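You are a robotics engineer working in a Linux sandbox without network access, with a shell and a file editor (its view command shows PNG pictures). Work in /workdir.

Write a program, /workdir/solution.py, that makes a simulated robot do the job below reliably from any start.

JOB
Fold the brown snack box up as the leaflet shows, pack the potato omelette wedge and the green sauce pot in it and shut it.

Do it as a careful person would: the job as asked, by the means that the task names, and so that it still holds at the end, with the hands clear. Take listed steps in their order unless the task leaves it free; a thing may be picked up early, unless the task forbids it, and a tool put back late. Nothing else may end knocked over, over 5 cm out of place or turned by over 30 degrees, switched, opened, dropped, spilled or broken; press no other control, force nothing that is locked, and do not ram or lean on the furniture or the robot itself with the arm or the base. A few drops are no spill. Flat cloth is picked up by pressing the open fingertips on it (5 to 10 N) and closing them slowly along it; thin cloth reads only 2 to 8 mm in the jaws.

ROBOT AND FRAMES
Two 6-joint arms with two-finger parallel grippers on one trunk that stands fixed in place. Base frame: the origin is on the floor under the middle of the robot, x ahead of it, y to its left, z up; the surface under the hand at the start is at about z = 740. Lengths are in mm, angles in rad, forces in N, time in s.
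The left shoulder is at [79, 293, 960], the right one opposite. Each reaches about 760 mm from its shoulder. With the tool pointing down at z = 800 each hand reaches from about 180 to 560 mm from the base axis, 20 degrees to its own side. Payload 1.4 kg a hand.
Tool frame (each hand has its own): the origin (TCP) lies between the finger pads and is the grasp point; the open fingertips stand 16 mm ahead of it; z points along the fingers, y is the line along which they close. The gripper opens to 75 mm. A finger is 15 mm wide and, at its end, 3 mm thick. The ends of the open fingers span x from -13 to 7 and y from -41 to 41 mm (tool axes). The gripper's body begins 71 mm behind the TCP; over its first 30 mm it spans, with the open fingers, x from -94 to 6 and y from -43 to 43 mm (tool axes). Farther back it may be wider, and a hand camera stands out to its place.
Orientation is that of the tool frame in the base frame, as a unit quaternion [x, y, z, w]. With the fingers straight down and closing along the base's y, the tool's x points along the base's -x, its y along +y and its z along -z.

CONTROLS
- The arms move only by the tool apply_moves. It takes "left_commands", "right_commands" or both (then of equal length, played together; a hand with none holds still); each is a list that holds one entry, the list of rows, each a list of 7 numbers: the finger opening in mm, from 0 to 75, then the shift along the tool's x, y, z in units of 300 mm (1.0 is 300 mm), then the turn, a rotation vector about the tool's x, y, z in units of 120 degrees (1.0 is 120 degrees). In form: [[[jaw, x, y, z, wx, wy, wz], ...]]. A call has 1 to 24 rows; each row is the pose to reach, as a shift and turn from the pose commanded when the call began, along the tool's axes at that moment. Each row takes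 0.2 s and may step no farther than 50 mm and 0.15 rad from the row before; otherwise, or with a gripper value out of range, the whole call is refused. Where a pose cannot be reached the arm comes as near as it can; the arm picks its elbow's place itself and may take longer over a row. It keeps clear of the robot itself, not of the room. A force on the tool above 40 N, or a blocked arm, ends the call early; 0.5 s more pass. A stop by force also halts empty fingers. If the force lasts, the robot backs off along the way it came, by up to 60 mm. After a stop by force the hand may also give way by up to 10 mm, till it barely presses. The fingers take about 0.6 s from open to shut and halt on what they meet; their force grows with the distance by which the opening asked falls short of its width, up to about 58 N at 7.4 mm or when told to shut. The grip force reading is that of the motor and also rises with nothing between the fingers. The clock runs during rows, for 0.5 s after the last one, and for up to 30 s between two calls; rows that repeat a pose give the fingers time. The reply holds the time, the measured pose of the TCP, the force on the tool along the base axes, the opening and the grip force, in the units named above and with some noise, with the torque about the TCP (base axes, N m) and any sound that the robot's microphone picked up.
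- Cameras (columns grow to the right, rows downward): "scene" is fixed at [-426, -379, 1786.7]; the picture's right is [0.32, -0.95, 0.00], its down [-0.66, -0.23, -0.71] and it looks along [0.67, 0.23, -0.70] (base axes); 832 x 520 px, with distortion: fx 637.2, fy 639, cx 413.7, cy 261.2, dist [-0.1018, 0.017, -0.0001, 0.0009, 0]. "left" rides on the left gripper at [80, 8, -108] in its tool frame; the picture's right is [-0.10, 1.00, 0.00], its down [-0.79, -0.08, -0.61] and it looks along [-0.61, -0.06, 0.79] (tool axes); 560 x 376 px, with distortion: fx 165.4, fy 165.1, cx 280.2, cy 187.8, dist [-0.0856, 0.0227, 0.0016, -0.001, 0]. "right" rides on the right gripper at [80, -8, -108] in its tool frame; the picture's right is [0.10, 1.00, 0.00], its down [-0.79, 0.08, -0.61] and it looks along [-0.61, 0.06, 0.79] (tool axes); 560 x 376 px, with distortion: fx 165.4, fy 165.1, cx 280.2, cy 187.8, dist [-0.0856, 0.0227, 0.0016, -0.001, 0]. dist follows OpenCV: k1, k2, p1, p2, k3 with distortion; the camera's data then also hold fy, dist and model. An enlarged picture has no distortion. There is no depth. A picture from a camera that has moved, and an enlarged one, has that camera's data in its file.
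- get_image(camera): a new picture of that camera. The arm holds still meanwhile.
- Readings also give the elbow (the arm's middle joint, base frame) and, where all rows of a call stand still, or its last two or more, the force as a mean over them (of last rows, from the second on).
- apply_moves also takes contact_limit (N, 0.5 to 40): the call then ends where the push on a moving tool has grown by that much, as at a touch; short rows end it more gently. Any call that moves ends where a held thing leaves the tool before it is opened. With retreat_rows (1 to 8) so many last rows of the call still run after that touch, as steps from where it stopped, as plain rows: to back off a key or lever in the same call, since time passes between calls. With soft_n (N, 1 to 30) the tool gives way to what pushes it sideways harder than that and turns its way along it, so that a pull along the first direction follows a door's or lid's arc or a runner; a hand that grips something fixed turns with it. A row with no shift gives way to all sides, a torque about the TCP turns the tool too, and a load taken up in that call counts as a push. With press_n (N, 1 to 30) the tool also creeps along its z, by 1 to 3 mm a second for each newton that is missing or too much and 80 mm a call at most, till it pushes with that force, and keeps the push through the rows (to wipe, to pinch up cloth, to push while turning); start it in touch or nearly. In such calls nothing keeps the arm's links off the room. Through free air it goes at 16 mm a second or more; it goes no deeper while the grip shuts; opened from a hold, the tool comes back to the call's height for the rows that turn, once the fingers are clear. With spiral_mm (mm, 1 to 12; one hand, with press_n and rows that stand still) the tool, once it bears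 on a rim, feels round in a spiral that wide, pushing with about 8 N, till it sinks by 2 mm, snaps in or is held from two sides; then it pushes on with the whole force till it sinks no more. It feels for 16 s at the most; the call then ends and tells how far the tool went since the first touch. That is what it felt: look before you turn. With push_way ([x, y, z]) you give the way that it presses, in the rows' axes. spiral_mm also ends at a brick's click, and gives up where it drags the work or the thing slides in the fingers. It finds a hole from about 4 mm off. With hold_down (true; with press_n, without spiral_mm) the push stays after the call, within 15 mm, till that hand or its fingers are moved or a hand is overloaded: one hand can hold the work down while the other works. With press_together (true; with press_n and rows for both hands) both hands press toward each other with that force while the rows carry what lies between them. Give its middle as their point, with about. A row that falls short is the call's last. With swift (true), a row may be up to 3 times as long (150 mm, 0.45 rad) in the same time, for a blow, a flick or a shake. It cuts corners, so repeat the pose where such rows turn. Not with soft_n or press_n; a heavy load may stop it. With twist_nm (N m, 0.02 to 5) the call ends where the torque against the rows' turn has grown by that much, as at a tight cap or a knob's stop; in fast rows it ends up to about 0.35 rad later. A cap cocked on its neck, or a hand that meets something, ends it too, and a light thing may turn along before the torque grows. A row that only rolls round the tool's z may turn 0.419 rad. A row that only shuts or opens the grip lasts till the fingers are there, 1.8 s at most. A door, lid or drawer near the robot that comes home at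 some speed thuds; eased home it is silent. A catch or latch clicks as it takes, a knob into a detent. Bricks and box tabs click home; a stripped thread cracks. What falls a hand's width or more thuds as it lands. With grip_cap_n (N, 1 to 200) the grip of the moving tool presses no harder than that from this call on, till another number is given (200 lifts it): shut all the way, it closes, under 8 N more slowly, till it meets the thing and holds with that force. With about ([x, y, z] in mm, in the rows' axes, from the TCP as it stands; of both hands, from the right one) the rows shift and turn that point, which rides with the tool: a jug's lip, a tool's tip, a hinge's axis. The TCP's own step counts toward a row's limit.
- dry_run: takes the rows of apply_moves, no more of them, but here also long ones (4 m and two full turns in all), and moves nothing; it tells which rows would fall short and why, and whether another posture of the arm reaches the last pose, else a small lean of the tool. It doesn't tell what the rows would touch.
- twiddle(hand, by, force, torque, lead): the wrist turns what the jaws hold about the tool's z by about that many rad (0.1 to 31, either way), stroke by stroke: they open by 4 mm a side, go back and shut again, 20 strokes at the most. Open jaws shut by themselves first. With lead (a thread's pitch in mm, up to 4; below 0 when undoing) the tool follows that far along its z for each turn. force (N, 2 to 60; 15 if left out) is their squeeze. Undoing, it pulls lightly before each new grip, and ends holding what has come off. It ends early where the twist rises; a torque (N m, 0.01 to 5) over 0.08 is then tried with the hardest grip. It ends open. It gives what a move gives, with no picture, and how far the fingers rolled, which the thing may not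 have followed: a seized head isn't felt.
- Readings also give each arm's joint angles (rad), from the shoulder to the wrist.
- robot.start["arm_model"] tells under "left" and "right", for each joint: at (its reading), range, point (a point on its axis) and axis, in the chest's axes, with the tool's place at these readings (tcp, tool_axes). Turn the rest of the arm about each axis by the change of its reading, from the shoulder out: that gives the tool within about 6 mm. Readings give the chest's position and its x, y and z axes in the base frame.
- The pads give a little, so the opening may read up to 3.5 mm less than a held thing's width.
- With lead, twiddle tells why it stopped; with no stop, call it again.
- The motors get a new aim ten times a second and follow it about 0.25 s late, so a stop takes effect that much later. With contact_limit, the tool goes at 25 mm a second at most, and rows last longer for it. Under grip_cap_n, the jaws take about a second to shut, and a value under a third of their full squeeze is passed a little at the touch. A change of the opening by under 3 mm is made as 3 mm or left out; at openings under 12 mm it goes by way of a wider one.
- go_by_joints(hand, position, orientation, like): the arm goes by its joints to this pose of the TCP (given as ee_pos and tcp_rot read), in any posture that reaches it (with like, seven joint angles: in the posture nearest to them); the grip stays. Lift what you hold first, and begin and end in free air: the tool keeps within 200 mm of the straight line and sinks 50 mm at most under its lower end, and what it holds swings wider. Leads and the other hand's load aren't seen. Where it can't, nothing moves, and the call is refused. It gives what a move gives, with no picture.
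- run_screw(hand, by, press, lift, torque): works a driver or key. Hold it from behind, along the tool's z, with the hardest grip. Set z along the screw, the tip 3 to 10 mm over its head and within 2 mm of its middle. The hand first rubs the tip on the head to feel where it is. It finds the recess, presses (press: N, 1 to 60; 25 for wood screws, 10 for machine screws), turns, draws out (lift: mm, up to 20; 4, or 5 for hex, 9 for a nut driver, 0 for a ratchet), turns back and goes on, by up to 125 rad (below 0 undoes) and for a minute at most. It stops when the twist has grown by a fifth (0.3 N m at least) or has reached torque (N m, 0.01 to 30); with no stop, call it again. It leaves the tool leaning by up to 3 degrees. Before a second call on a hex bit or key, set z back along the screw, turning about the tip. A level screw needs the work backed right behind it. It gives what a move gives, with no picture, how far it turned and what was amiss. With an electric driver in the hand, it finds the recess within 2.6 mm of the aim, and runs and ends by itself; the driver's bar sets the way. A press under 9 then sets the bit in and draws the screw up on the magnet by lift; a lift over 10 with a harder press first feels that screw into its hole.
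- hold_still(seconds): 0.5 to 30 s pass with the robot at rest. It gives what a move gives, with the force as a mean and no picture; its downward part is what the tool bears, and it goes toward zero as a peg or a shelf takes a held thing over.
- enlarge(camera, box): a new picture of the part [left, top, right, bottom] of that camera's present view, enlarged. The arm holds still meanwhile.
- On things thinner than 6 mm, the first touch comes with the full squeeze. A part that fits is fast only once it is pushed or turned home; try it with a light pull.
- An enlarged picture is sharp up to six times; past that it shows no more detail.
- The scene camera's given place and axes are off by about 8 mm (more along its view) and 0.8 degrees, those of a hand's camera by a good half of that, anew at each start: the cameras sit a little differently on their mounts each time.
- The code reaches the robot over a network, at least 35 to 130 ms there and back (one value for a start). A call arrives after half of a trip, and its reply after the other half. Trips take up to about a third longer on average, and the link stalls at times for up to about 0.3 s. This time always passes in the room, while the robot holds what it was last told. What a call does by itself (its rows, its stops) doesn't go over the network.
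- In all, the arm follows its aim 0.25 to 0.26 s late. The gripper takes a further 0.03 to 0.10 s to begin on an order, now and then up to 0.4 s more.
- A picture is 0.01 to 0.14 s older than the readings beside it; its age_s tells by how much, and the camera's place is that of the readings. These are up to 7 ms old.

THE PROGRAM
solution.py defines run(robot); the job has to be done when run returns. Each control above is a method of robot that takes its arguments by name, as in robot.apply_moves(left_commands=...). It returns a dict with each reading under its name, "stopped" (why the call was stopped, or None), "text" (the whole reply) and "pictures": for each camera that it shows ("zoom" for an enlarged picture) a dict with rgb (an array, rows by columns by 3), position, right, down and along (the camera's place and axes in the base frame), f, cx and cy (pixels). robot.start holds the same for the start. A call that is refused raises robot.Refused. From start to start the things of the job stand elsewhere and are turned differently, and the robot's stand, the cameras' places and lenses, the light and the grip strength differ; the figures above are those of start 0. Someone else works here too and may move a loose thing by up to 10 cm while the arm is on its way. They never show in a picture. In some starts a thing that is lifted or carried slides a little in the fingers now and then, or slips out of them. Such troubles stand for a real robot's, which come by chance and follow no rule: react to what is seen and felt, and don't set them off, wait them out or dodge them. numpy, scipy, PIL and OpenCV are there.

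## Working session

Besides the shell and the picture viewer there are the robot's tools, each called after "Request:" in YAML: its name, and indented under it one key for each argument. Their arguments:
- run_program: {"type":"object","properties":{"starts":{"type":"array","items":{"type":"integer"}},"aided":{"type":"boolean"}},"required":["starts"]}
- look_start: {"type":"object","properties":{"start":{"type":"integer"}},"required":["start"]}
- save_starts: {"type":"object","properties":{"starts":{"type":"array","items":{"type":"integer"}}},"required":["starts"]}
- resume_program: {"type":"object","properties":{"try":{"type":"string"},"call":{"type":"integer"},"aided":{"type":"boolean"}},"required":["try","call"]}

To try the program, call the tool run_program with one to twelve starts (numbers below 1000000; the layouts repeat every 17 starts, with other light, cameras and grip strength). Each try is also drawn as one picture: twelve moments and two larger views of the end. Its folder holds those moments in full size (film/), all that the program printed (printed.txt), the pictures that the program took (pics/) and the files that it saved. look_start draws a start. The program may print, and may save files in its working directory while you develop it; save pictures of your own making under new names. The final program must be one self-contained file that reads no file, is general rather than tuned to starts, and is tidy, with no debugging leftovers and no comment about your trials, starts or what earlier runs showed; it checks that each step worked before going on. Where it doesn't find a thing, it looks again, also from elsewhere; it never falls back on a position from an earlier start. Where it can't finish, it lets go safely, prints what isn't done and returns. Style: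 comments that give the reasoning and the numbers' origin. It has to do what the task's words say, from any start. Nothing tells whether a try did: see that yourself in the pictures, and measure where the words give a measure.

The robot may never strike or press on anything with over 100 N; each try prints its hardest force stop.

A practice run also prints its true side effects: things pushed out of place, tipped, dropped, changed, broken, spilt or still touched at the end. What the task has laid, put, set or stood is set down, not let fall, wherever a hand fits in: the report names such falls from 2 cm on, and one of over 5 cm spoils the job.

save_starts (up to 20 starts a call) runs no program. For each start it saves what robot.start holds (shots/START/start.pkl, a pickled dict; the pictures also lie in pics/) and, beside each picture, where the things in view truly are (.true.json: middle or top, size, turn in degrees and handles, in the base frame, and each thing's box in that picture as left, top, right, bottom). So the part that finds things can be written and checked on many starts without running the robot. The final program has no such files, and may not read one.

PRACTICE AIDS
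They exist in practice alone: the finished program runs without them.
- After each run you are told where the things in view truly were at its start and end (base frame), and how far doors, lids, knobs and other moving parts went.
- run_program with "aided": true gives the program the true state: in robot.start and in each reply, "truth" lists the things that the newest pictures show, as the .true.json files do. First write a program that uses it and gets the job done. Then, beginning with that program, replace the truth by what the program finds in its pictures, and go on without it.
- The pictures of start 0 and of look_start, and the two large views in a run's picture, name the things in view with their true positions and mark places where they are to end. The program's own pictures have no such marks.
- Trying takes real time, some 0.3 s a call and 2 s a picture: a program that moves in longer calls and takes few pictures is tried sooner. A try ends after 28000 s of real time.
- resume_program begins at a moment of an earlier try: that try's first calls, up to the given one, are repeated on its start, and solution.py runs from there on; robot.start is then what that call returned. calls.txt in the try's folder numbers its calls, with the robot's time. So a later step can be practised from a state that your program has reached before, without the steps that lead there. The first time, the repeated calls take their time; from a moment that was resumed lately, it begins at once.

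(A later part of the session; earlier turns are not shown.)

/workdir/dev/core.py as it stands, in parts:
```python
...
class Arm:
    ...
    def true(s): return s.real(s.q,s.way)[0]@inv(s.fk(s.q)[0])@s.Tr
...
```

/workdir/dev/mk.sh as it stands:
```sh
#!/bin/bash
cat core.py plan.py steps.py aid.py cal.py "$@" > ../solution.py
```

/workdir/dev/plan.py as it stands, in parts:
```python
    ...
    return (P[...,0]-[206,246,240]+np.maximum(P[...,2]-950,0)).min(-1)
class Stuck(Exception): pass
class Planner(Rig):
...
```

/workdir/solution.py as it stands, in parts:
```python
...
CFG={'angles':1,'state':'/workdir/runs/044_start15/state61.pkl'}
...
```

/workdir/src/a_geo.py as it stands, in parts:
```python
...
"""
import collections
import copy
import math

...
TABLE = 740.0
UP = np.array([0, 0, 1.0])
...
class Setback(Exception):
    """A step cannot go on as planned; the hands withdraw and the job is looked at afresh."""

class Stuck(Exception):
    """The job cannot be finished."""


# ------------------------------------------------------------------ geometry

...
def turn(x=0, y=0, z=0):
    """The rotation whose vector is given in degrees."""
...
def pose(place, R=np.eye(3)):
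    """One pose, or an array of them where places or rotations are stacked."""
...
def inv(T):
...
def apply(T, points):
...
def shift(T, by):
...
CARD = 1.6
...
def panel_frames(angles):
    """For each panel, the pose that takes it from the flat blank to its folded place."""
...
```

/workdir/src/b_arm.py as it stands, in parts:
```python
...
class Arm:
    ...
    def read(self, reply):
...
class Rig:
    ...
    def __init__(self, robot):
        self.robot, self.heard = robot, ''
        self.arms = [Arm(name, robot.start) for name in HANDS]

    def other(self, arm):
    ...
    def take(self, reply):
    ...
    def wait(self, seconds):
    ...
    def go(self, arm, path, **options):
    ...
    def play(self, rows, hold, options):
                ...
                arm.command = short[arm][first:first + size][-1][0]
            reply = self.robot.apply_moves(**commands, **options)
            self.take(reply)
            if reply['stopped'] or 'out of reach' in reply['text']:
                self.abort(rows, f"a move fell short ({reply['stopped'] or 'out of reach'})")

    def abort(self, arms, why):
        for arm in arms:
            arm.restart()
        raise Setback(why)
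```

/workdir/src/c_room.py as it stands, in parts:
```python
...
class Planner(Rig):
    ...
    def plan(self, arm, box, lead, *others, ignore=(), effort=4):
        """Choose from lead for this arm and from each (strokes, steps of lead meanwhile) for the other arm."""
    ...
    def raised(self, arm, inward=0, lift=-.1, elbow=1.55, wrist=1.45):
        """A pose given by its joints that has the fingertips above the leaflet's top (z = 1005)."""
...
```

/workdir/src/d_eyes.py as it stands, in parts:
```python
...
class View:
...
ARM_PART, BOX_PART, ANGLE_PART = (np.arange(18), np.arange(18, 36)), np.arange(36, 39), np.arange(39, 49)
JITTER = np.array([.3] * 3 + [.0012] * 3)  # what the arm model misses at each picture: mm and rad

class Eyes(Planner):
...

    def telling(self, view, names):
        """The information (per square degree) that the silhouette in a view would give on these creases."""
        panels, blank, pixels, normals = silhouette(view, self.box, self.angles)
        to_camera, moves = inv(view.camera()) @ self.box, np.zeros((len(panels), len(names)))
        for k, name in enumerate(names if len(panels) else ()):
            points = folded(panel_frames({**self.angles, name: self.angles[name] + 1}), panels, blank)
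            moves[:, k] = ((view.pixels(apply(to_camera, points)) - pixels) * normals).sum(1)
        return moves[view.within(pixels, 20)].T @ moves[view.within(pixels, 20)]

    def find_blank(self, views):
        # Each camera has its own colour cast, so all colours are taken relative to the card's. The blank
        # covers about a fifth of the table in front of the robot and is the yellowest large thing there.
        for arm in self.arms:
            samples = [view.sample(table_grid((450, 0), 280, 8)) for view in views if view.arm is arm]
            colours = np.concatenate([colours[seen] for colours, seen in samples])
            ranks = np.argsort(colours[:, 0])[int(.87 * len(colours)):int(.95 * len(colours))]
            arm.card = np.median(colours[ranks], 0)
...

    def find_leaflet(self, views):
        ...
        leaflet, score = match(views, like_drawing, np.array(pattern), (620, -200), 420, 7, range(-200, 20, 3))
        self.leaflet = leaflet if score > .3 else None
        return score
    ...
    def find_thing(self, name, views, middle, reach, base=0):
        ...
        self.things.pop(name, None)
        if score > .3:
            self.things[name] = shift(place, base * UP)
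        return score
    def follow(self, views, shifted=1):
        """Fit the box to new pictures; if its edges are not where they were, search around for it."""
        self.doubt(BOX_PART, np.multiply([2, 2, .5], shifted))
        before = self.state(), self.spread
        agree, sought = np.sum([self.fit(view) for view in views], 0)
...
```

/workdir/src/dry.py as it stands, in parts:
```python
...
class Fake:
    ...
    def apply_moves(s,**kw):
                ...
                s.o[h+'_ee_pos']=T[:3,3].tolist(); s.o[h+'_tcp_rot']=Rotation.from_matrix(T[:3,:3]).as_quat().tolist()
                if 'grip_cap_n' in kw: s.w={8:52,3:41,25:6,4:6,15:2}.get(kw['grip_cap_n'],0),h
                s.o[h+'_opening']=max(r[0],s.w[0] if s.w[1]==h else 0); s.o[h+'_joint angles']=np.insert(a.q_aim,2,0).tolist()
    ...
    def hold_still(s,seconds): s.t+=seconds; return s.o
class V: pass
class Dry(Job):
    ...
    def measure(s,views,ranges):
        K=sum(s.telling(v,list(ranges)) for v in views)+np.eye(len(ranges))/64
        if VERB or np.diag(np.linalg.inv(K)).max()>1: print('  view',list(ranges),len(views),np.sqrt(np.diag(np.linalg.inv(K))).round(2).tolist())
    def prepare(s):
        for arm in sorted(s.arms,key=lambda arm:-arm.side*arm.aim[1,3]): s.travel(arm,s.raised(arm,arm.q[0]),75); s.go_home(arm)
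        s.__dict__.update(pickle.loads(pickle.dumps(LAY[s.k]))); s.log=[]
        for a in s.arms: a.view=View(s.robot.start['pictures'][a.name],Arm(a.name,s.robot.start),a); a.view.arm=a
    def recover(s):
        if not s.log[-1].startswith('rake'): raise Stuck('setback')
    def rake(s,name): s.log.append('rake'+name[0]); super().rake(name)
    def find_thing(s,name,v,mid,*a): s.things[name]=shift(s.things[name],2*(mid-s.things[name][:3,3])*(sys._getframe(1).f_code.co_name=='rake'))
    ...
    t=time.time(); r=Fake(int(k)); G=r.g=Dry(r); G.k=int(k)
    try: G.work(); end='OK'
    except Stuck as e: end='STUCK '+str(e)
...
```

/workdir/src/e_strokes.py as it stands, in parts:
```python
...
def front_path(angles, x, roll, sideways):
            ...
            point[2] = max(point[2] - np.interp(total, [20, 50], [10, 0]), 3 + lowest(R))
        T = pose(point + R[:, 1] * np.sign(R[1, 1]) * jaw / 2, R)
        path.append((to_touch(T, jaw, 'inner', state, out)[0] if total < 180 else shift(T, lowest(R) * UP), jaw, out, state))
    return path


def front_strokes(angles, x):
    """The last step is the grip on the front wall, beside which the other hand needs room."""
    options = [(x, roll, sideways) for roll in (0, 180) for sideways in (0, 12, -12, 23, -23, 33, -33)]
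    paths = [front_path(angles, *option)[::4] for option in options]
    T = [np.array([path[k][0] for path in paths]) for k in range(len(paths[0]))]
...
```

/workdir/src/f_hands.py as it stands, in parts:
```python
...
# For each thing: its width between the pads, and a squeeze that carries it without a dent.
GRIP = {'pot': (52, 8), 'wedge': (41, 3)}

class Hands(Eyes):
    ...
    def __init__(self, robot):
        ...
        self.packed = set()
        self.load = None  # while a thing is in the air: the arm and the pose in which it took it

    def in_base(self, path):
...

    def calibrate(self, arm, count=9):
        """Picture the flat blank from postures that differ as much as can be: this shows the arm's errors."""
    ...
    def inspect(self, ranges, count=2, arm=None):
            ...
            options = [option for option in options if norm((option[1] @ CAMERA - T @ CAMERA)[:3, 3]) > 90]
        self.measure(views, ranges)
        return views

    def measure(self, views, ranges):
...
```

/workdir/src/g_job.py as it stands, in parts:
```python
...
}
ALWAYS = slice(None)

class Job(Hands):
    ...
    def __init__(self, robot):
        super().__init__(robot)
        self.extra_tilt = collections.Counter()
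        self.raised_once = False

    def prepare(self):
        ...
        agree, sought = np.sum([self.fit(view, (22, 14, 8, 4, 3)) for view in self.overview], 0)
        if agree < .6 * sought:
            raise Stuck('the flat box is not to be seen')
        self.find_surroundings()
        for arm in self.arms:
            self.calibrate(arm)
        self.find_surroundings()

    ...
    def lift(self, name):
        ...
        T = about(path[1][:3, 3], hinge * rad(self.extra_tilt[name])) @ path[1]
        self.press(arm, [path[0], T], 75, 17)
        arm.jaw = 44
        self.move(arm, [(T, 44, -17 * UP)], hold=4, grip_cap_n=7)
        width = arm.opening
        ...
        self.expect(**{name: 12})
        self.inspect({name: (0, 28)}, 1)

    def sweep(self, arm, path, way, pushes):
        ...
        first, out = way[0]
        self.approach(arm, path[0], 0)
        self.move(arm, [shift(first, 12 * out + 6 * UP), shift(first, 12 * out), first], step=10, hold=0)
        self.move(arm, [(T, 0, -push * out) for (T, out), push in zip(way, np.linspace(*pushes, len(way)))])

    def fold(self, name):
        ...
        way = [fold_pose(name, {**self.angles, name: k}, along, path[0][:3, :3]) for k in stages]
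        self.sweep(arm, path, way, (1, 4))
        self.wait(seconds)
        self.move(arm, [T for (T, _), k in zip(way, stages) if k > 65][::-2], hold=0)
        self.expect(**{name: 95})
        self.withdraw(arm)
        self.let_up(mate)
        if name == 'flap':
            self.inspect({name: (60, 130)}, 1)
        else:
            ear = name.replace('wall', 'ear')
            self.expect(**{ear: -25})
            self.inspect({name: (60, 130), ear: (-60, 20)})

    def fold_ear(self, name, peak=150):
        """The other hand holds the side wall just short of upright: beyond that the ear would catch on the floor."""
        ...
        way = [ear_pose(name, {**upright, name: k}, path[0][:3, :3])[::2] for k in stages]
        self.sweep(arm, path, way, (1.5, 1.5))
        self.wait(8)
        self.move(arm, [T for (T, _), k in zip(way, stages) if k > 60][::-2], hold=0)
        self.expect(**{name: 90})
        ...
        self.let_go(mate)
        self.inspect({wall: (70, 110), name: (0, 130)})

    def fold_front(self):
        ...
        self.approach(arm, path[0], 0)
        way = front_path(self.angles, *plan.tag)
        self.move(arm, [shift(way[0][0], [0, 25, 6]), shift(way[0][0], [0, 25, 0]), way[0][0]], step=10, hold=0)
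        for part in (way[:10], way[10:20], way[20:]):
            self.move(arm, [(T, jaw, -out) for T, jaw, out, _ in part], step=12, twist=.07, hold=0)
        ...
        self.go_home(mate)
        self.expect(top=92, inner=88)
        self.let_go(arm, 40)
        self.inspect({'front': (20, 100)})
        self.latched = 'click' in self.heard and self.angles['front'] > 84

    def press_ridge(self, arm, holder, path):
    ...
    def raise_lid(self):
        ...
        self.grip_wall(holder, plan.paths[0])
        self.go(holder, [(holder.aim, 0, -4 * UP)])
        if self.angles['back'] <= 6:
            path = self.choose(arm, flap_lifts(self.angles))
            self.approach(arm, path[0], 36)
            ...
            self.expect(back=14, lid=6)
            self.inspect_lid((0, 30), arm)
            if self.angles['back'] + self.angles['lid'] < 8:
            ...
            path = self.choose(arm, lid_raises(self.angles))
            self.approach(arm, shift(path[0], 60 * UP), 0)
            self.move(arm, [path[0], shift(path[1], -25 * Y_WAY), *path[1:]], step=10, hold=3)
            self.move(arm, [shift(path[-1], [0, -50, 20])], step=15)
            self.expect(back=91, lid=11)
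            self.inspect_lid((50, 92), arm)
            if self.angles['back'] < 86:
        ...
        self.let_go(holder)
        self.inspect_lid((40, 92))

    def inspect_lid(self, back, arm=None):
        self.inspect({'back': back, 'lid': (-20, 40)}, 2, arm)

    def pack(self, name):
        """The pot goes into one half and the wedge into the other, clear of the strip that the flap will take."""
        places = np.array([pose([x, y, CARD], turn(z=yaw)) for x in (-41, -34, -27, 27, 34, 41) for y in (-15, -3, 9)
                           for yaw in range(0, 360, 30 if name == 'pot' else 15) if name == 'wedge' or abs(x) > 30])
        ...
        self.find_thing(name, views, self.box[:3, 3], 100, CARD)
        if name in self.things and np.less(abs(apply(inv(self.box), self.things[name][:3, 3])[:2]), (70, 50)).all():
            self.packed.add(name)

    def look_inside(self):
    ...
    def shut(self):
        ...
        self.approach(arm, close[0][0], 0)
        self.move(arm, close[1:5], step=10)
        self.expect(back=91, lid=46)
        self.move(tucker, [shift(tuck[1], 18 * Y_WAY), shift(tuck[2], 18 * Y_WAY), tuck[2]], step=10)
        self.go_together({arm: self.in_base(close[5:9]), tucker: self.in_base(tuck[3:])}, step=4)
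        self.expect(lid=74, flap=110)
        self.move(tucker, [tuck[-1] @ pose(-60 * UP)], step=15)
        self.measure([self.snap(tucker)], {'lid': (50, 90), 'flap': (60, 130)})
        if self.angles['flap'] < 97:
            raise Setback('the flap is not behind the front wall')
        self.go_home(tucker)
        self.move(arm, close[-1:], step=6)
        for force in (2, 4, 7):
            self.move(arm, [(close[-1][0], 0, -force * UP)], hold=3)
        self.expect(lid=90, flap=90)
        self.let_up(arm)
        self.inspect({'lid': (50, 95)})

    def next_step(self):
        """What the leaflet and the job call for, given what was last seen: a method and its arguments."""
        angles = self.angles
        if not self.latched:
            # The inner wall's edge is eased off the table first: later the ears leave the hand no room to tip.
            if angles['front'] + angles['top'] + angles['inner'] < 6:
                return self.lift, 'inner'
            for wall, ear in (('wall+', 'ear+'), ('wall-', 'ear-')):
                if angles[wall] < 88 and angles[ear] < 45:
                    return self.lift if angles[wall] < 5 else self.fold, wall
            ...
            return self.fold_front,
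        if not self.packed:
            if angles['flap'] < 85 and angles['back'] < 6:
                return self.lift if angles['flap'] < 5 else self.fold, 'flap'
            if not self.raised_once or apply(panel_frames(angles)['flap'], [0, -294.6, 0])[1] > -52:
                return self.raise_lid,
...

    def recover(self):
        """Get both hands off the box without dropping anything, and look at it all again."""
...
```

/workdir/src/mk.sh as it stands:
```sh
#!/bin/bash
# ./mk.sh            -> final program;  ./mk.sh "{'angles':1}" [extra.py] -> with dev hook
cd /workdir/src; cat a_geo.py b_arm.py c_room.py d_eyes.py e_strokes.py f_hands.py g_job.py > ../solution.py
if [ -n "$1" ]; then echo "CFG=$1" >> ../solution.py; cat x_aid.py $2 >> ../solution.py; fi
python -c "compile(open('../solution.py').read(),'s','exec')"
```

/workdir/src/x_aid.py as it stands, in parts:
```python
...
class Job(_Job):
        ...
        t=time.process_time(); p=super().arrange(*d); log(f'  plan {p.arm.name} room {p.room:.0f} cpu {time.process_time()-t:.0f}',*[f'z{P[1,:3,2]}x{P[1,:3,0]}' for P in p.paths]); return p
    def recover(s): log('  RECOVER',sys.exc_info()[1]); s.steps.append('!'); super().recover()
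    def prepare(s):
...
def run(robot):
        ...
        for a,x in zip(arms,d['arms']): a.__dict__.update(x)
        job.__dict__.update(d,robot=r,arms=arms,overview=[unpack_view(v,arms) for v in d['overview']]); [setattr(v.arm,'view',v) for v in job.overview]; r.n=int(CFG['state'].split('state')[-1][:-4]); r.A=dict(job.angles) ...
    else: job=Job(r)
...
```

```bash
cd /workdir/src; cat > ed.py <<'E'
def ed(f,*pairs):
    s=open('/workdir/src/'+f).read()
    for a,b in zip(pairs[::2],pairs[1::2]):
        assert s.count(a)==1,(s.count(a),a)
        s=s.replace(a,b)
    open('/workdir/src/'+f,'w').write(s)
def cut(f,start,end,new):
    s=open('/workdir/src/'+f).read(); assert s.count(start)==1,start; i=s.index(start); j=s.index(end,i) if end else len(s)
    open('/workdir/src/'+f,'w').write(s[:i]+new+s[j:])
E
python - <<'E'
from ed import *
ed('b_arm.py',
"""        self.robot, self.heard = robot, ''
""","""        self.robot, self.heard = robot, ''
        self.load = None  # while a thing is in the air: the arm, the thing, and the pose in which it was taken
""",
"""            reply = self.robot.apply_moves(**commands, **options)
            self.take(reply)
""","""            try:
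                reply = self.robot.apply_moves(**commands, **options)
            except self.robot.Refused as why:
                self.abort(rows, f'a move was refused ({why})')
            self.take(reply)
            if 'left the tool' in (reply['stopped'] or ''):
                self.load = None
""")
cut('d_eyes.py',"    def telling(","    def find_blank",'''    def telling(self, view, names):
        """The information (per square degree) that the silhouette in a view would give on these creases.

        The box's place in the picture counts as unknown to 2 mm, and ten neighbouring points as one.
        """
        panels, blank, pixels, normals = silhouette(view, self.box, self.angles)
        count, to_camera = len(names), inv(view.camera()) @ self.box
        if len(panels) < 8:
            return np.zeros((count, count))
        moved = [folded(panel_frames({**self.angles, name: self.angles[name] + 1}), panels, blank) for name in names]
        moved += [folded(panel_frames(self.angles), panels, blank) + way for way in np.eye(3)]
        J = ((view.pixels(apply(to_camera, moved)) - pixels) * normals).sum(-1)[:, view.within(pixels, 20)]
        spread = np.linalg.inv(J @ J.T / 10 + np.diag([1e-4] * count + [.25] * 3))
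        return np.linalg.inv(spread[:count, :count])

''')
ed('d_eyes.py',
"""        self.doubt(BOX_PART, np.multiply([2, 2, .5], shifted))
""","""        views = sorted(views, key=lambda view: -len(silhouette(view, self.box, self.angles)[0]))
        self.doubt(BOX_PART, np.multiply([2, 2, .5], shifted))
""")
ed('f_hands.py',
"""        self.load = None  # while a thing is in the air: the arm and the pose in which it took it
""","""        self.unsure = {}  # the creases that a step has begun on, with the range in which each may now be
""",
"""        self.measure(views, ranges)
        return views
""","""        self.measure(views, ranges)
        self.unsure = {}
""",
"'wedge': (41, 3)","'wedge': (41, 4)",
"""    def calibrate(""",'''    def seek(self, name):
        """Find a thing in the overview; failing that, in new pictures from nearer and from farther out."""
        if self.find_thing(name, self.overview, (520, 100), 340) > FOUND:
            return
        self.survey()
        views = list(self.overview)
        for arm in self.arms:
            for joints in ((-.4, .3, 1.1, 1.1), (.1, .5, .8, 1.3), (.5, .5, .8, 1.3)):
                self.travel(arm, self.raised(arm, *joints), 75)
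                views.append(self.snap(arm))
            self.go_home(arm)
        for some in [views] + [[view] for view in views]:
            if self.find_thing(name, some, (520, 100), 420) > FOUND:
                return
        raise Setback(f'the {name} is not to be seen')

    def calibrate(''')
ed('d_eyes.py',"        if score > .3:\n            self.things","        if score > FOUND:\n            self.things",
"leaflet if score > .3 else","leaflet if score > FOUND else",
"JITTER = ","FOUND = .3  # a pattern scores 0.5 to 0.9 on its thing and up to about 0.2 elsewhere\nJITTER = ")
ed('g_job.py',
"""        self.extra_tilt = collections.Counter()
""","""        self.tries = collections.Counter()
        self.extra_tilt = collections.Counter()
""",
"""        if agree < .6 * sought:
            raise Stuck('the flat box is not to be seen')
""","""        if agree < .6 * sought:
            self.box = None
            raise Setback('the flat box is not to be seen')
""",
"""        self.find_surroundings()

    def find_sur""","""        self.find_surroundings()
        self.prepared = True

    def find_sur""",
"        self.raised_once = False\n","        self.prepared = self.raised_once = False\n",
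"""        self.press(arm, [path[0], T], 75, 17)
""","""        self.press(arm, [path[0], T], 75, 17)
        self.unsure = {name: (0, 28)}
""",
"        self.inspect({name: (0, 28)}, 1)","        self.inspect(self.unsure, 1)",
"""        self.sweep(arm, path, way, (1, 4))
        self.wait(seconds)
""","""        ear = name.replace('wall', 'ear')
        self.unsure = {name: (0, 130)} if name == 'flap' else {name: (0, 130), ear: (-60, 20)}
        self.sweep(arm, path, way, (1, 4))
        self.wait(min(30, seconds * self.tries['fold', name]))
""",
"""        self.expect(**{name: 95})
""","""        self.expect(**{ear: -20, name: 95})
""" if 0 else """        self.expect(**{**dict.fromkeys(self.unsure, -20), name: 95})
""",
"""        if name == 'flap':
            self.inspect({name: (60, 130)}, 1)
        else:
            ear = name.replace('wall', 'ear')
            self.expect(**{ear: -25})
            self.inspect({name: (60, 130), ear: (-60, 20)})
""","""        self.inspect(self.unsure)
""",
"""        self.sweep(arm, path, way, (1.5, 1.5))
        self.wait(8)
""","""        self.unsure = {wall: (70, 110), name: (-40, 130)}
        self.sweep(arm, path, way, (1.5, 1.5))
        self.wait(min(30, 8 * self.tries['fold_ear', name]))
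""",
"        self.inspect({wall: (70, 110), name: (0, 130)})","        self.inspect(self.unsure)",
"""        way = front_path(self.angles, *plan.tag)
""","""        way = front_path(self.angles, *plan.tag)
        self.unsure = {'front': (0, 100), 'inner': (0, 130)}
""",
"""        self.expect(top=92, inner=88)
        self.let_go(arm, 40)
        self.inspect({'front': (20, 100)})
        self.latched = 'click' in self.heard and self.angles['front'] > 84
""","""        # Unless the tabs hold it, the front wall springs back to about 52 degrees.
        clicked = 'click' in self.heard
        self.expect(**{'top': 88, 'inner': 92} if clicked else {'front': 52, 'top': 34, 'inner': 76})
        self.let_go(arm, 40 if clicked else 75)
        self.inspect({'front': (20, 100)} if clicked else self.unsure)
        self.latched = self.angles['front'] > 80 and clicked
        if self.latched:
            self.expect(**dict.fromkeys(('wall+', 'wall-', 'front'), 90))
""",
"""        self.go(holder, [(holder.aim, 0, -4 * UP)])
""","""        self.go(holder, [(holder.aim, 0, -4 * UP)])
        self.unsure = LID_RANGES
""",
"            self.inspect_lid((0, 30), arm)","            self.inspect({**LID_RANGES, 'back': (0, 30)}, 2, arm)",
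"            self.inspect_lid((50, 92), arm)","            self.inspect(LID_RANGES, 2, arm)",
"""        self.approach(arm, path[0], 0)
        self.move(arm, path[1:], step=10)
""","""        self.approach(arm, path[0], 0)
        self.unsure = LID_RANGES
        self.move(arm, path[1:], step=10)
""",
"""            self.approach(arm, shift(path[0], 60 * UP), 0)
""","""            self.approach(arm, shift(path[0], 60 * UP), 0)
            self.unsure = LID_RANGES
""",
"""        self.inspect_lid((40, 92))

    def inspect_lid(self, back, arm=None):
        self.inspect({'back': back, 'lid': (-20, 40)}, 2, arm)
""","""        self.inspect(LID_RANGES)

    def flap_edge(self):
        return apply(panel_frames(self.angles)['flap'], [0, -294.6, 0])
""",
"ALWAYS = slice(None)","LID_RANGES = {'back': (0, 92), 'lid': (-20, 40), 'flap': (80, 120)}\nALWAYS = slice(None)",
"""        places = np.array([pose([x, y, CARD], turn(z=yaw))""","""        if name not in self.things:
            self.seek(name)
        if self.in_box(name):
            return self.packed.add(name)
        places = np.array([pose([x, y, CARD], turn(z=yaw))""",
"""        if name in self.things and np.less(abs(apply(inv(self.box), self.things[name][:3, 3])[:2]), (70, 50)).all():
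            self.packed.add(name)
""","""        if name in self.things and self.in_box(name):
            self.packed.add(name)

    def in_box(self, name):
        return np.less(abs(apply(inv(self.box), self.things[name][:3, 3])[:2]), (70, 50)).all()
""",
"""        self.move(arm, close[1:5], step=10)
""","""        self.unsure = {'back': (40, 92), 'lid': (0, 95), 'flap': (0, 130)}
        self.move(arm, close[1:5], step=10)
""",
"""        self.expect(lid=74, flap=110)
        self.move(tucker, [tuck[-1] @ pose(-60 * UP)], step=15)
        self.measure([self.snap(tucker)], {'lid': (50, 90), 'flap': (60, 130)})
        if self.angles['flap'] < 97:
            raise Setback('the flap is not behind the front wall')
        self.go_home(tucker)
""","""        self.expect(lid=71, flap=104)
        self.move(tucker, [tuck[-1] @ pose(-60 * UP)], step=15)
        self.inspect({'lid': (50, 90), 'flap': (60, 130)}, 2, tucker)
        if self.flap_edge()[1] > 64:
            raise Setback('the flap is not behind the front wall')
        self.go_home(tucker)
        self.unsure = {'lid': (50, 95)}
""",
"""        self.expect(lid=90, flap=90)
        self.let_up(arm)
        self.inspect({'lid': (50, 95)})
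""","""        self.expect(lid=89, flap=100)
        self.let_up(arm)
        self.inspect(self.unsure)
""",
"""        angles = self.angles
        if not self.latched:""","""        angles = self.angles
        if not self.prepared:
            return self.prepare,
        if not self.latched:""",
"if angles[wall] < 88 and angles[ear] < 45:","if angles[wall] < 90 - 2 * self.tries['fold', wall] and angles[ear] < 45:",
"apply(panel_frames(angles)['flap'], [0, -294.6, 0])[1] > -52","self.flap_edge()[1] > -52",
)
cut('g_job.py',"    def recover(",None,'''    def hands_off(self):
        """Get both hands clear without dropping anything."""
        if self.load:
            arm, name, taken = self.load
            if arm.opening > GRIP[name][0] - 15:
                self.travel(arm, shift(taken, 100 * UP), pace=.5)
                self.go(arm, [shift(taken, 15 * UP), taken], step=8, hold=2)
                self.release_load(arm)
            self.load = None
        for arm in self.arms:
            if self.box is not None and arm.aim[2, 3] < TABLE + 190:
                self.let_go(arm, min(75, arm.opening + 16) if arm.opening > 1.5 else 0)
        for arm in self.arms:
            self.go_home(arm)

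    def recover(self):
        """After a setback, look at everything afresh."""
        self.hands_off()
        if self.prepared:
            self.survey()
            self.follow(self.overview)
            for name in set(GRIP) - self.packed:
                self.find_thing(name, self.overview, (520, 100), 340)
            if self.unsure:
                self.measure(self.overview, self.unsure)
                self.inspect(self.unsure)
        self.set_back = False

    def work(self):
        for step, *arguments in iter(lambda: (self.recover,) if self.set_back else self.next_step(), None):
            key = step.__name__, *arguments
            self.tries[key] += 1
            if self.tries[key] > (20 if self.set_back else 7):
                return
            try:
                step(*arguments)
            except Setback as why:
                print(f"{' '.join(key)}: {why}")
                self.set_back = True

    def not_done(self):
        shut = self.latched and self.next_step() is None
        missing = [] if self.latched and self.raised_once else ['the box is not folded up']
        missing += [f'the {name} is not packed' for name in GRIP if name not in self.packed]
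        return missing + ([] if shut else ['the lid is not shut'])


def run(robot):
    finish(Job(robot))


def finish(job):
    job.work()
    for _ in range(3):
        with contextlib.suppress(Setback):
            job.hands_off()
            break
    print('Not done: ' + ', '.join(job.not_done()) if job.not_done() else 'Done.')
''')
ed('g_job.py',"self.prepared = self.raised_once = False","self.prepared = self.raised_once = self.set_back = False",
"""        if not self.packed:
            if angles['flap']""","""        if not self.packed:
            if angles['flap']""")
ed('a_geo.py','''class Stuck(Exception):
    """The job cannot be finished."""


''','',"import collections\n","import collections\nimport contextlib\n")
ed('x_aid.py',"""    def prepare(s):
        if 'state' not in CFG: return super().prepare()
""","","job.__dict__.update(d,robot=r","job.__dict__.update({**dict(prepared=True,set_back=False,unsure={},tries=collections.Counter()),**d},robot=r",
"log('  RECOVER',sys.exc_info()[1]); ","log('  RECOVER'); ")
ed('dry.py',"s.log=[]","s.log=[]; s.prepared=True","""raise Stuck('setback')""","""raise Stuck('setback')
        s.set_back=False""","class V: pass","class Stuck(Exception): pass","G.work(); end='OK'","G.work(); end=G.not_done() or 'OK'","np.diag(np.linalg.inv(K)).max()>1:","np.diag(np.linalg.inv(K)).max()>9:")
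E
export OMP_NUM_THREADS=1; V=1 python dry.py 15 2>&1 | tail -30
```

```text
  view ['inner'] 1 [1.08]
  view ['wall+'] 1 [1.0]
  view ['wall+', 'ear+'] 2 [0.42, 0.78]
  view ['wall-'] 1 [0.93]
  view ['wall-', 'ear-'] 2 [0.43, 0.61]
  view ['wall+', 'ear+'] 2 [0.63, 1.5]
  view ['wall-', 'ear-'] 2 [0.67, 2.19]
  view ['front'] 2 [0.63]
  view ['flap'] 1 [1.28]
  view ['flap'] 2 [0.98]
  view ['back', 'lid', 'flap'] 2 [1.13, 1.86, 1.05]
  view ['back', 'lid', 'flap'] 2 [0.92, 1.51, 1.02]
  view ['back', 'lid', 'flap'] 2 [0.67, 0.9, 0.65]
pack wedge: the wedge is not between the fingers
15 STUCK setback [386. -56. -26.] calls 202 pics 56 sim 597 cpu 28 
    lifter:L13 liftl+:R15 foldl+:R16 liftl-:R15 D[395,-62,-32] foldl-:L23 earr+:L19 earr-:L17 D[319,-63,-32] front:L4 D[394,-63,-20] liftap:R15 foldap:R17 D[444,-123,-32] raise_lid:L2(11s) pot:R44 wedge:L28
```

```bash
cd /workdir/src; python - <<'E'
from ed import *
ed('dry.py',"3:41,25:6,4:6,15:2}.get(kw['grip_cap_n'],0)","4:41 if s.g.latched else 6,25:6,15:2}.get(kw['grip_cap_n'],0)")
ed('e_strokes.py',
"""        T = pose(point + R[:, 1] * np.sign(R[1, 1]) * jaw / 2, R)
        path.append((to_touch(T, jaw, 'inner', state, out)[0] if total < 180 else shift(T, lowest(R) * UP), jaw, out, state))
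""","""        T = pose(point + R[:, 1] * np.sign(R[1, 1]) * jaw / 2, R)
        T = to_touch(T, jaw, 'inner', state, out)[0] if total < 180 else shift(T, lowest(R) * UP)
        if front + bend > 125 and b <= upright:
            # An inner wall that is already over gives no purchase, so here the front finger raises the front wall.
            frame, jaw = panel_frames(state)['front'], 66
            R, out = turn(x=f - 88) @ pointing(roll) @ turn(y=sideways), -frame[:3, 2]
            T = pose(apply(frame, [x, 112, -2]) - R[:, 1] * np.sign(R[1, 1]) * jaw / 2, R)
        path.append((T, jaw, out, state))
""")
E
export OMP_NUM_THREADS=1; python dry.py 15 2>&1 | tail -3; ./mk.sh "{}"
```

```text
15 OK [386. -56. -26.] calls 232 pics 64 sim 684 cpu 30 
    lifter:L13 liftl+:R15 foldl+:R16 liftl-:R15 D[395,-62,-32] foldl-:L23 earr+:L19 earr-:L17 D[319,-63,-32] front:L4 D[394,-63,-20] liftap:R15 foldap:R17 D[444,-123,-32] raise_lid:L2(10s) pot:R44 wedge:L28 shut:L11
```

Request:
run_program:
  starts: [32,2,3]
  aided: true

```text
start 32: the program ran to its end; ended at 909 s after 422 calls; force stops 1, the hardest at 40 N; side effects: none; picture: runs/046_start32/film.png
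truly, at the start (base frame, mm): brown snack box middle [378.0, -58.0, 741.0], turned 154.0 degrees; potato omelette wedge middle [494.0, 197.0, 752.0], turned 100.0 degrees; brown snack box inside top [377.0, -59.0, 742.0], turned 154.0 degrees; green sauce pot middle [610.0, -80.0, 752.0], turned 157.0 degrees; brown snack box back wall middle [336.0, -142.0, 741.0], turned to -0.0 degrees (shut 90.0, open 0.0); brown snack box right ear middle [317.0, 71.0, 741.0], turned to -0.0 degrees (shut 90.0, open 0.0); brown snack box right side wall middle [277.0, -9.0, 741.0], turned to -0.0 degrees (shut 90.0, open 0.0); brown snack box inner wall middle [448.0, 85.0, 741.0], turned to -0.0 degrees (shut 90.0, open 0.0); brown snack box lid middle [297.0, -222.0, 741.0], turned to -0.0 degrees (shut 90.0, open 0.0); brown snack box wall top middle [434.0, 55.0, 741.0], turned to -0.0 degrees (shut 90.0, open 0.0); brown snack box front wall middle [419.0, 25.0, 741.0], turned to -0.0 degrees (shut 90.0, open 0.0); brown snack box left side wall middle [478.0, -108.0, 741.0], turned to -0.0 degrees (shut 90.0, open 0.0); brown snack box lid flap middle [259.0, -298.0, 741.0], turned to 0.0 degrees (shut 90.0, open 0.0); brown snack box left ear middle [517.0, -28.0, 741.0], turned to -0.0 degrees (shut 90.0, open 0.0); leaflet middle [475.0, -439.0, 873.0], turned -132.0 degrees
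truly, at the end (base frame, mm): brown snack box middle [391.0, -60.0, 741.0], turned 157.0 degrees; potato omelette wedge middle [493.0, 197.0, 752.0], turned 100.0 degrees; brown snack box inside top [390.0, -61.0, 742.0], turned 157.0 degrees; green sauce pot middle [642.0, -38.0, 752.0], turned 158.0 degrees; leaflet middle [475.0, -439.0, 873.0], turned -132.0 degrees; brown snack box lid flap middle [285.0, -306.0, 741.0], turned to 0.0 degrees (shut 90.0, open 0.0); brown snack box lid middle [319.0, -228.0, 741.0], turned to -0.0 degrees (shut 90.0, open 0.0); brown snack box back wall middle [354.0, -146.0, 741.0], turned to 0.0 degrees (shut 90.0, open 0.0); brown snack box inner wall middle [421.0, 12.0, 810.0], turned to 74.5 degrees (shut 90.0, open 0.0); brown snack box left side wall middle [465.0, -92.0, 772.0], turned to 89.7 degrees (shut 90.0, open 0.0); brown snack box right ear middle [367.0, 15.0, 772.0], turned to 89.5 degrees (shut 90.0, open 0.0); brown snack box right side wall middle [316.0, -28.0, 772.0], turned to 89.8 degrees (shut 90.0, open 0.0); brown snack box front wall middle [423.0, 15.0, 765.0], turned to 49.8 degrees (shut 90.0, open 0.0)
truly, parts that move: brown snack box back wall turns from 90 (shut) to 0 (open) degrees: -0 at the start, -0 to 0.6 on the way, 0 at the end; brown snack box right ear turns from 90 (shut) to 0 (open) degrees: -0 at the start, -40.4 to 162.3 on the way, 89.5 at the end; brown snack box right side wall turns from 90 (shut) to 0 (open) degrees: -0 at the start, -0 to 156.1 on the way, 89.8 at the end; brown snack box inner wall turns from 90 (shut) to 0 (open) degrees: -0 at the start, -0 to 140.6 on the way, 74.5 at the end; brown snack box lid turns from 90 (shut) to 0 (open) degrees: -0 at the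 start, -0 to 0.1 on the way, -0 at the end; brown snack box wall top turns from 90 (shut) to 0 (open) degrees: -0 at the start, -0.1 to 40.4 on the way, 21.8 at the end; brown snack box front wall turns from 90 (shut) to 0 (open) degrees: -0 at the start, -0.1 to 90.5 on the way, 49.8 at the end; brown snack box left side wall turns from 90 (shut) to 0 (open) degrees: -0 at the start, -0 to 157.4 on the way, 89.7 at the end
fold wall-: a move fell short (stopped in row 8 (left hand): the force on the tool passed its limit at 40 N (the readings are from after the stop); the commanded pose is now the measured one)
fold_front: a move fell short (stopped in row 2 (left hand): the held thing left the tool; the commanded pose is now the measured one)
fold_front: the right fingertips did not come down on the card
fold_front: the right fingertips did not come down on the card
fold_front: the right fingertips did not come down on the card
fold_front: the right fingertips did not come down on the card
fold_front: the right fingertips did not come down on the card
fold_front: the right fingertips did not come down on the card
Not done: the box is not folded up, the pot is not packed, the wedge is not packed, the lid is not shut
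t909 n422 prepare,Linner,Linner,Lwall+,Fwall+,Lwall-,Fwall-,!,Fwall-,ear+,ear-,F_front,!,F_front,!,F_front,!,F_front,!,F_front,!,F_front,!,F_front,!,F_front

start 2: the program ran to its end; ended at 826 s after 540 calls; force stops 2, the hardest at 40 N; side effects: none; picture: runs/046_start2/film.png
truly, at the start (base frame, mm): brown snack box middle [471.0, -155.0, 741.0], turned -172.0 degrees; potato omelette wedge middle [572.0, 141.0, 752.0], turned 125.0 degrees; brown snack box inside top [471.0, -156.0, 742.0], turned -172.0 degrees; green sauce pot middle [442.0, 67.0, 752.0], turned 43.0 degrees; brown snack box right side wall middle [360.0, -170.0, 741.0], turned to -0.0 degrees (shut 90.0, open 0.0); brown snack box right ear middle [348.0, -82.0, 741.0], turned to -0.0 degrees (shut 90.0, open 0.0); brown snack box back wall middle [484.0, -247.0, 741.0], turned to -0.0 degrees (shut 90.0, open 0.0); brown snack box front wall middle [458.0, -62.0, 741.0], turned to -0.0 degrees (shut 90.0, open 0.0); brown snack box lid middle [496.0, -336.0, 741.0], turned to -0.0 degrees (shut 90.0, open 0.0); brown snack box wall top middle [454.0, -29.0, 741.0], turned to -0.0 degrees (shut 90.0, open 0.0); brown snack box inner wall middle [449.0, 3.0, 741.0], turned to -0.0 degrees (shut 90.0, open 0.0); brown snack box left side wall middle [582.0, -139.0, 741.0], turned to -0.0 degrees (shut 90.0, open 0.0); brown snack box lid flap middle [507.0, -420.0, 741.0], turned to 0.0 degrees (shut 90.0, open 0.0); brown snack box left ear middle [569.0, -51.0, 741.0], turned to -0.0 degrees (shut 90.0, open 0.0); raw quail middle [471.0, 728.0, 771.0], turned -87.0 degrees
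truly, at the end (base frame, mm): brown snack box middle [478.0, -64.0, 741.0], turned 169.0 degrees; potato omelette wedge middle [572.0, 141.0, 752.0], turned 125.0 degrees; brown snack box inside top [478.0, -65.0, 742.0], turned 169.0 degrees; green sauce pot middle [467.0, 238.0, 752.0], turned -92.0 degrees; brown snack box lid flap middle [427.0, -327.0, 741.0], turned to 0.0 degrees (shut 90.0, open 0.0); brown snack box lid middle [443.0, -244.0, 741.0], turned to 0.0 degrees (shut 90.0, open 0.0); brown snack box back wall middle [460.0, -156.0, 741.0], turned to -0.0 degrees (shut 90.0, open 0.0); brown snack box right ear middle [385.0, 45.0, 741.0], turned to 0.0 degrees (shut 90.0, open 0.0); brown snack box right side wall middle [368.0, -43.0, 741.0], turned to 0.2 degrees (shut 90.0, open 0.0); brown snack box inner wall middle [508.0, 91.0, 749.0], turned to 15.6 degrees (shut 90.0, open 0.0)
truly, parts that move: brown snack box right side wall turns from 90 (shut) to 0 (open) degrees: -0 at the start, -0 to 0.3 on the way, 0.2 at the end; brown snack box right ear turns from 90 (shut) to 0 (open) degrees: -0 at the start, -0 to -0 on the way, 0 at the end; brown snack box back wall turns from 90 (shut) to 0 (open) degrees: -0 at the start, -0 to -0 on the way, -0 at the end; brown snack box front wall turns from 90 (shut) to 0 (open) degrees: -0 at the start, -0.1 to 0.1 on the way, -0 at the end; brown snack box lid turns from 90 (shut) to 0 (open) degrees: -0 at the start, -0 to -0 on the way, 0 at the end; brown snack box wall top turns from 90 (shut) to 0 (open) degrees: -0 at the start, -0.1 to 6.6 on the way, 0.1 at the end; brown snack box inner wall turns from 90 (shut) to 0 (open) degrees: -0 at the start, -0 to 38.5 on the way, 15.6 at the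 end; brown snack box left side wall turns from 90 (shut) to 0 (open) degrees: -0 at the start, -0 to 5.4 on the way, 5.4 at the end
fold wall+: there is no room for the hands
fold wall+: a move fell short (stopped in row 8 (right hand): the force on the tool passed its limit at 40 N (the readings are from after the stop); the commanded pose is now the measured one)
fold wall+: there is no room for the hands
fold wall+: a move fell short (stopped in row 8 (right hand): the force on the tool passed its limit at 40 N (the readings are from after the stop); the commanded pose is now the measured one)
fold wall+: there is no room for the hands
fold wall+: there is no room for the hands
fold wall+: the right hand has no clear way
Not done: the box is not folded up, the pot is not packed, the wedge is not packed, the lid is not shut
t826 n540 prepare,Linner,Lwall+,Fwall+,!,Fwall+,!,Fwall+,!,Fwall+,!,Fwall+,!,Fwall+,!,Fwall+,!,Fwall+

start 3: the program ran to its end; ended at 1068 s after 499 calls; force stops 0; side effects: none; picture: runs/046_start3/film.png
truly, at the start (base frame, mm): brown snack box middle [331.0, -57.0, 741.0], turned 120.0 degrees; potato omelette wedge middle [563.0, -10.0, 752.0], turned 91.0 degrees; brown snack box inside top [330.0, -58.0, 742.0], turned 120.0 degrees; green sauce pot middle [393.0, 93.0, 754.0], turned 102.0 degrees; brown snack box back wall middle [250.0, -103.0, 741.0], turned to -0.0 degrees (shut 90.0, open 0.0); brown snack box left side wall middle [386.0, -155.0, 741.0], turned to -0.0 degrees (shut 90.0, open 0.0); brown snack box lid middle [172.0, -147.0, 741.0], turned to 0.0 degrees (shut 90.0, open 0.0); brown snack box front wall middle [412.0, -11.0, 741.0], turned to -0.0 degrees (shut 90.0, open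 0.0); brown snack box left ear middle [464.0, -110.0, 741.0], turned to -0.0 degrees (shut 90.0, open 0.0); brown snack box right side wall middle [276.0, 40.0, 741.0], turned to -0.0 degrees (shut 90.0, open 0.0); brown snack box wall top middle [441.0, 5.0, 741.0], turned to 0.0 degrees (shut 90.0, open 0.0); brown snack box lid flap middle [98.0, -189.0, 741.0], turned to 0.0 degrees (shut 90.0, open 0.0); brown snack box right ear middle [353.0, 84.0, 741.0], turned to -0.0 degrees (shut 90.0, open 0.0); brown snack box inner wall middle [470.0, 22.0, 741.0], turned to 0.0 degrees (shut 90.0, open 0.0); leaflet middle [473.0, -460.0, 873.0], turned -135.0 degrees
truly, at the end (base frame, mm): brown snack box middle [365.0, -92.0, 741.0], turned 159.0 degrees; potato omelette wedge middle [629.0, 160.0, 752.0], turned -177.0 degrees; brown snack box inside top [364.0, -93.0, 742.0], turned 159.0 degrees; green sauce pot middle [519.0, 233.0, 752.0], turned -34.0 degrees; leaflet middle [473.0, -460.0, 873.0], turned -135.0 degrees; brown snack box lid flap middle [268.0, -342.0, 741.0], turned to 0.0 degrees (shut 90.0, open 0.0); brown snack box lid middle [299.0, -263.0, 741.0], turned to -0.0 degrees (shut 90.0, open 0.0); brown snack box back wall middle [331.0, -179.0, 741.0], turned to -0.0 degrees (shut 90.0, open 0.0); brown snack box left side wall middle [440.0, -122.0, 772.0], turned to 89.8 degrees (shut 90.0, open 0.0); brown snack box right side wall middle [289.0, -63.0, 772.0], turned to 89.8 degrees (shut 90.0, open 0.0); brown snack box inner wall middle [393.0, -19.0, 810.0], turned to 74.1 degrees (shut 90.0, open 0.0); brown snack box left ear middle [434.0, -55.0, 772.0], turned to 89.5 degrees (shut 90.0, open 0.0); brown snack box right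 ear middle [338.0, -18.0, 772.0], turned to 89.5 degrees (shut 90.0, open 0.0)
truly, parts that move: brown snack box back wall turns from 90 (shut) to 0 (open) degrees: -0 at the start, -0 to 0.3 on the way, -0 at the end; brown snack box left side wall turns from 90 (shut) to 0 (open) degrees: -0 at the start, -0 to 157.9 on the way, 89.8 at the end; brown snack box lid turns from 90 (shut) to 0 (open) degrees: 0 at the start, 0 to 0 on the way, -0 at the end; brown snack box front wall turns from 90 (shut) to 0 (open) degrees: -0 at the start, -0.1 to 90.4 on the way, 49.7 at the end; brown snack box left ear turns from 90 (shut) to 0 (open) degrees: -0 at the start, -46.5 to 157.6 on the way, 89.5 at the end; brown snack box right side wall turns from 90 (shut) to 0 (open) degrees: -0 at the start, -0 to 156.2 on the way, 89.8 at the end; brown snack box wall top turns from 90 (shut) to 0 (open) degrees: 0 at the start, -0.6 to 39.5 on the way, 21.5 at the end; brown snack box lid flap turns from 90 (shut) to 0 (open) degrees: 0 at the start, 0 to 0 on the way, 0 at the end
lift inner: the wedge is not where it was
lift inner: the wedge is not where it was
fold_ear ear-: the box is not where it was
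fold_front: a move fell short (stopped in row 2 (left hand): the held thing left the tool; the commanded pose is now the measured one)
fold_front: the right fingertips did not come down on the card
fold_front: the right fingertips did not come down on the card
fold_front: the right fingertips did not come down on the card
fold_front: the right fingertips did not come down on the card
fold_front: the right fingertips did not come down on the card
fold_front: the right fingertips did not come down on the card
Not done: the box is not folded up, the pot is not packed, the wedge is not packed, the lid is not shut
t1068 n499 prepare,Linner,!,Linner,!,Linner,Lwall+,Fwall+,Lwall-,Fwall-,ear+,ear-,!,ear-,F_front,!,F_front,!,F_front,!,F_front,!,F_front,!,F_front,!,F_front,!,F_front
```

```bash
cd /workdir; cat > lg <<'E'
#!/bin/bash
# lg run from to : compact log lines with call numbers in range
awk -v a=$2 -v b=$3 '{for(i=1;i<=2;i++) if($i ~ /^[0-9]+$/){n=$i;break}} n>=a && n<=b' /workdir/runs/$1/log.txt | sed 's/  */ /g; s/\. / /g; s/\.]/]/g; s/\[ /[/g; s/ t0]/]/; s/ | true.*//' | cut -c1-${4:-170}
E
chmod +x lg; grep -n '!' runs/046_start32/log.txt | cut -c1-60; ./lg 046_start32 125 150; echo; ./lg 046_start32 235 300
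```

```text
82:   ! 138 stopped in row 8 (left hand): the force on the t
168:   ! 263 stopped in row 2 (left hand): the held thing le
 127 see [] 1 170/177 [385.8 -58.2 -26.6] [377 -58 -26] 
 128 press l [-4 -1 -1] err [-4 -1 -3] jaw 60 | [377 -58 -26]
 129 drag l [10 -4 -1] err [1 -3 -3] jaw 60 | [385 -65 -28]
 130 drag l [9 -4 -1] err [4 -6 -2] jaw 60 | [385 -65 -28]
 131 drag l [-4 -0 -1] err [-1 0 -2] jaw 60 | [385 -65 -28]
 132 let_up l [-7 -1 2] err [-3 0 -7] jaw 60 | [385 -64 -28]
 133 withdraw l [-30 15 81] err [-0 1 -3] jaw 60 | [385 -64 -28]
 134 see [] 1 175/178 [393.5 -64.2 -28.4] [385 -64 -28] 
 137 see [] 1 131/133 [394.3 -63.6 -28.3] [385 -64 -28] 
 ! 138 stopped in row 8 (left hand): the force on the tool passed its limit at 40 N (the readings are from after the stop); the commanded pose is now the measured one
 RECOVER
 139 let_go l [-5 1 1] err [-3 0 0] jaw 75 | [387 -66 -28]
 140 withdraw l [-18 27 71] err [-3 0 -4] jaw 75 | [387 -66 -28]

 235 fold_ear r [-84 -43 5] err [-3 -1 0] jaw 1 | wall-=88 [389 -64 -22]
 237 see [] 1 85/111 [399.3 -63.5 -22.7] [389 -64 -23] 
 238 sweep l [-139 84 23] err [-1 1 -1] jaw 0 | ear-=-12 [389 -64 -23]
 239 sweep l [-63 24 24] err [-8 -2 -2] jaw 0 | ear-=161 [390 -64 -23]
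 241 fold_ear l [-45 77 26] err [-2 0 -1] jaw 0 | ear-=96 [390 -63 -23]
 242 withdraw l [-44 123 90] err [-1 -1 -1] jaw 0 | [390 -63 -23]
 244 let_go r [-82 -38 5] err [-2 3 1] jaw 30 | [390 -63 -23]
 245 withdraw r [-80 -55 83] err [1 5 1] jaw 30 | [390 -63 -23]
 251 see ['wall-', 'ear-'] 2 391/407 [398.7 -62.3 -23 ] [390 -63 -23] 
== 251 t537 fold_front | wall+=89 wall-=89 ear+=94 ear-=99 inner=19
 plan left room 4 cpu 5 z[0 -0.7 -0.7]x[-1 0 -0] z[-0.3 0.6 -0.8]x[0.4 -0.7 -0.6] z[-0.2 0.3 -0.9]x[0 -0.9 -0.3]
 255 see [] 1 103/120 [398.8 -62.3 -23.1] [390 -63 -23] 
 256 press r [-2 -45 3] err [-2 -0 -2] jaw 50 | [390 -63 -23]
 258 see [] 1 188/198 [400.5 -62 -22.7] [390 -63 -23] 
 259 fold_front l [-37 175 2] err [-2 -1 -3] jaw 0 | [390 -63 -23]
 260 fold_front l [-37 122 79] err [-2 -2 -1] jaw 50 | inner=35 top=9 front=49 [390 -63 -23]
 261 fold_front l [-35 56 82] err [-0 -6 2] jaw 50 | inner=49 top=14 front=90 [390 -63 -23]
 262 fold_front l [-33 58 38] err [2 -9 7] jaw 26 | ear-=90 wall-=90 inner=141 wall+=90 ear+=90 [390 -63 -23]
 ! 263 stopped in row 2 (left hand): the held thing left the tool; the commanded pose is now the measured one
 RECOVER
 264 let_go l [-32 57 37] err [-0 -1 -0] jaw 28 | inner=120 top=34 front=89 [391 -62 -23]
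 265 withdraw l [-61 46 112] err [-2 -1 1] jaw 28 | inner=74 top=22 front=50 [391 -60 -23]
 266 let_go r [6 -10 48] err [8 36 43] jaw 66 | [391 -60 -23]
 267 withdraw r [13 -50 125] err [18 26 46] jaw 66 | [391 -60 -23]
 285 see [] 6 560/1118 [400.8 -60 -23.9] [391 -60 -23] {'ear-': '99/90', 'inner': '19/74', 'top': '0/22', 'front': '-0/50', 'ear+': '94/89'} 
 285 wedge 0.56 [496 200 96] (array([493., 197., 752]), 100)
 285 pot 0.67 [652 -40 0] (array([642., -38., 752]), 158)
 285 see ['front', 'inner'] 6 1002/1161 [400.8 -60.5 -23.8] [391 -60 -23] {'ear-': '99/90', 'inner': '98/74', 'top': '0/22', 'ear+': '94/89'} 
 289 see ['front', 'inner'] 2 403/456 [400.5 -58.2 -23.7] [391 -60 -23] {'ear-': '99/90', 'inner': '94/74', 'top': '0/22', 'ear+': '94/89'} 
== 289 t618 fold_front | wall+=90 wall-=89 ear+=94 ear-=99 front=52 inner=94
 293 see [] 1 219/240 [398.9 -59.6 -23.3] [391 -60 -23] {'ear-': '99/90', 'inner': '95/74', 'top': '0/22', 'ear+': '94/89'} 
 294 press r [23 -62 19] err [-2 33 17] jaw 60 | [391 -60 -23]
 RECOVER
 295 let_go r [35 -60 34] err [10 35 32] jaw 74 | [391 -60 -23]
 296 withdraw r [12 -62 121] err [17 29 46] jaw 74 | [391 -60 -23]
```

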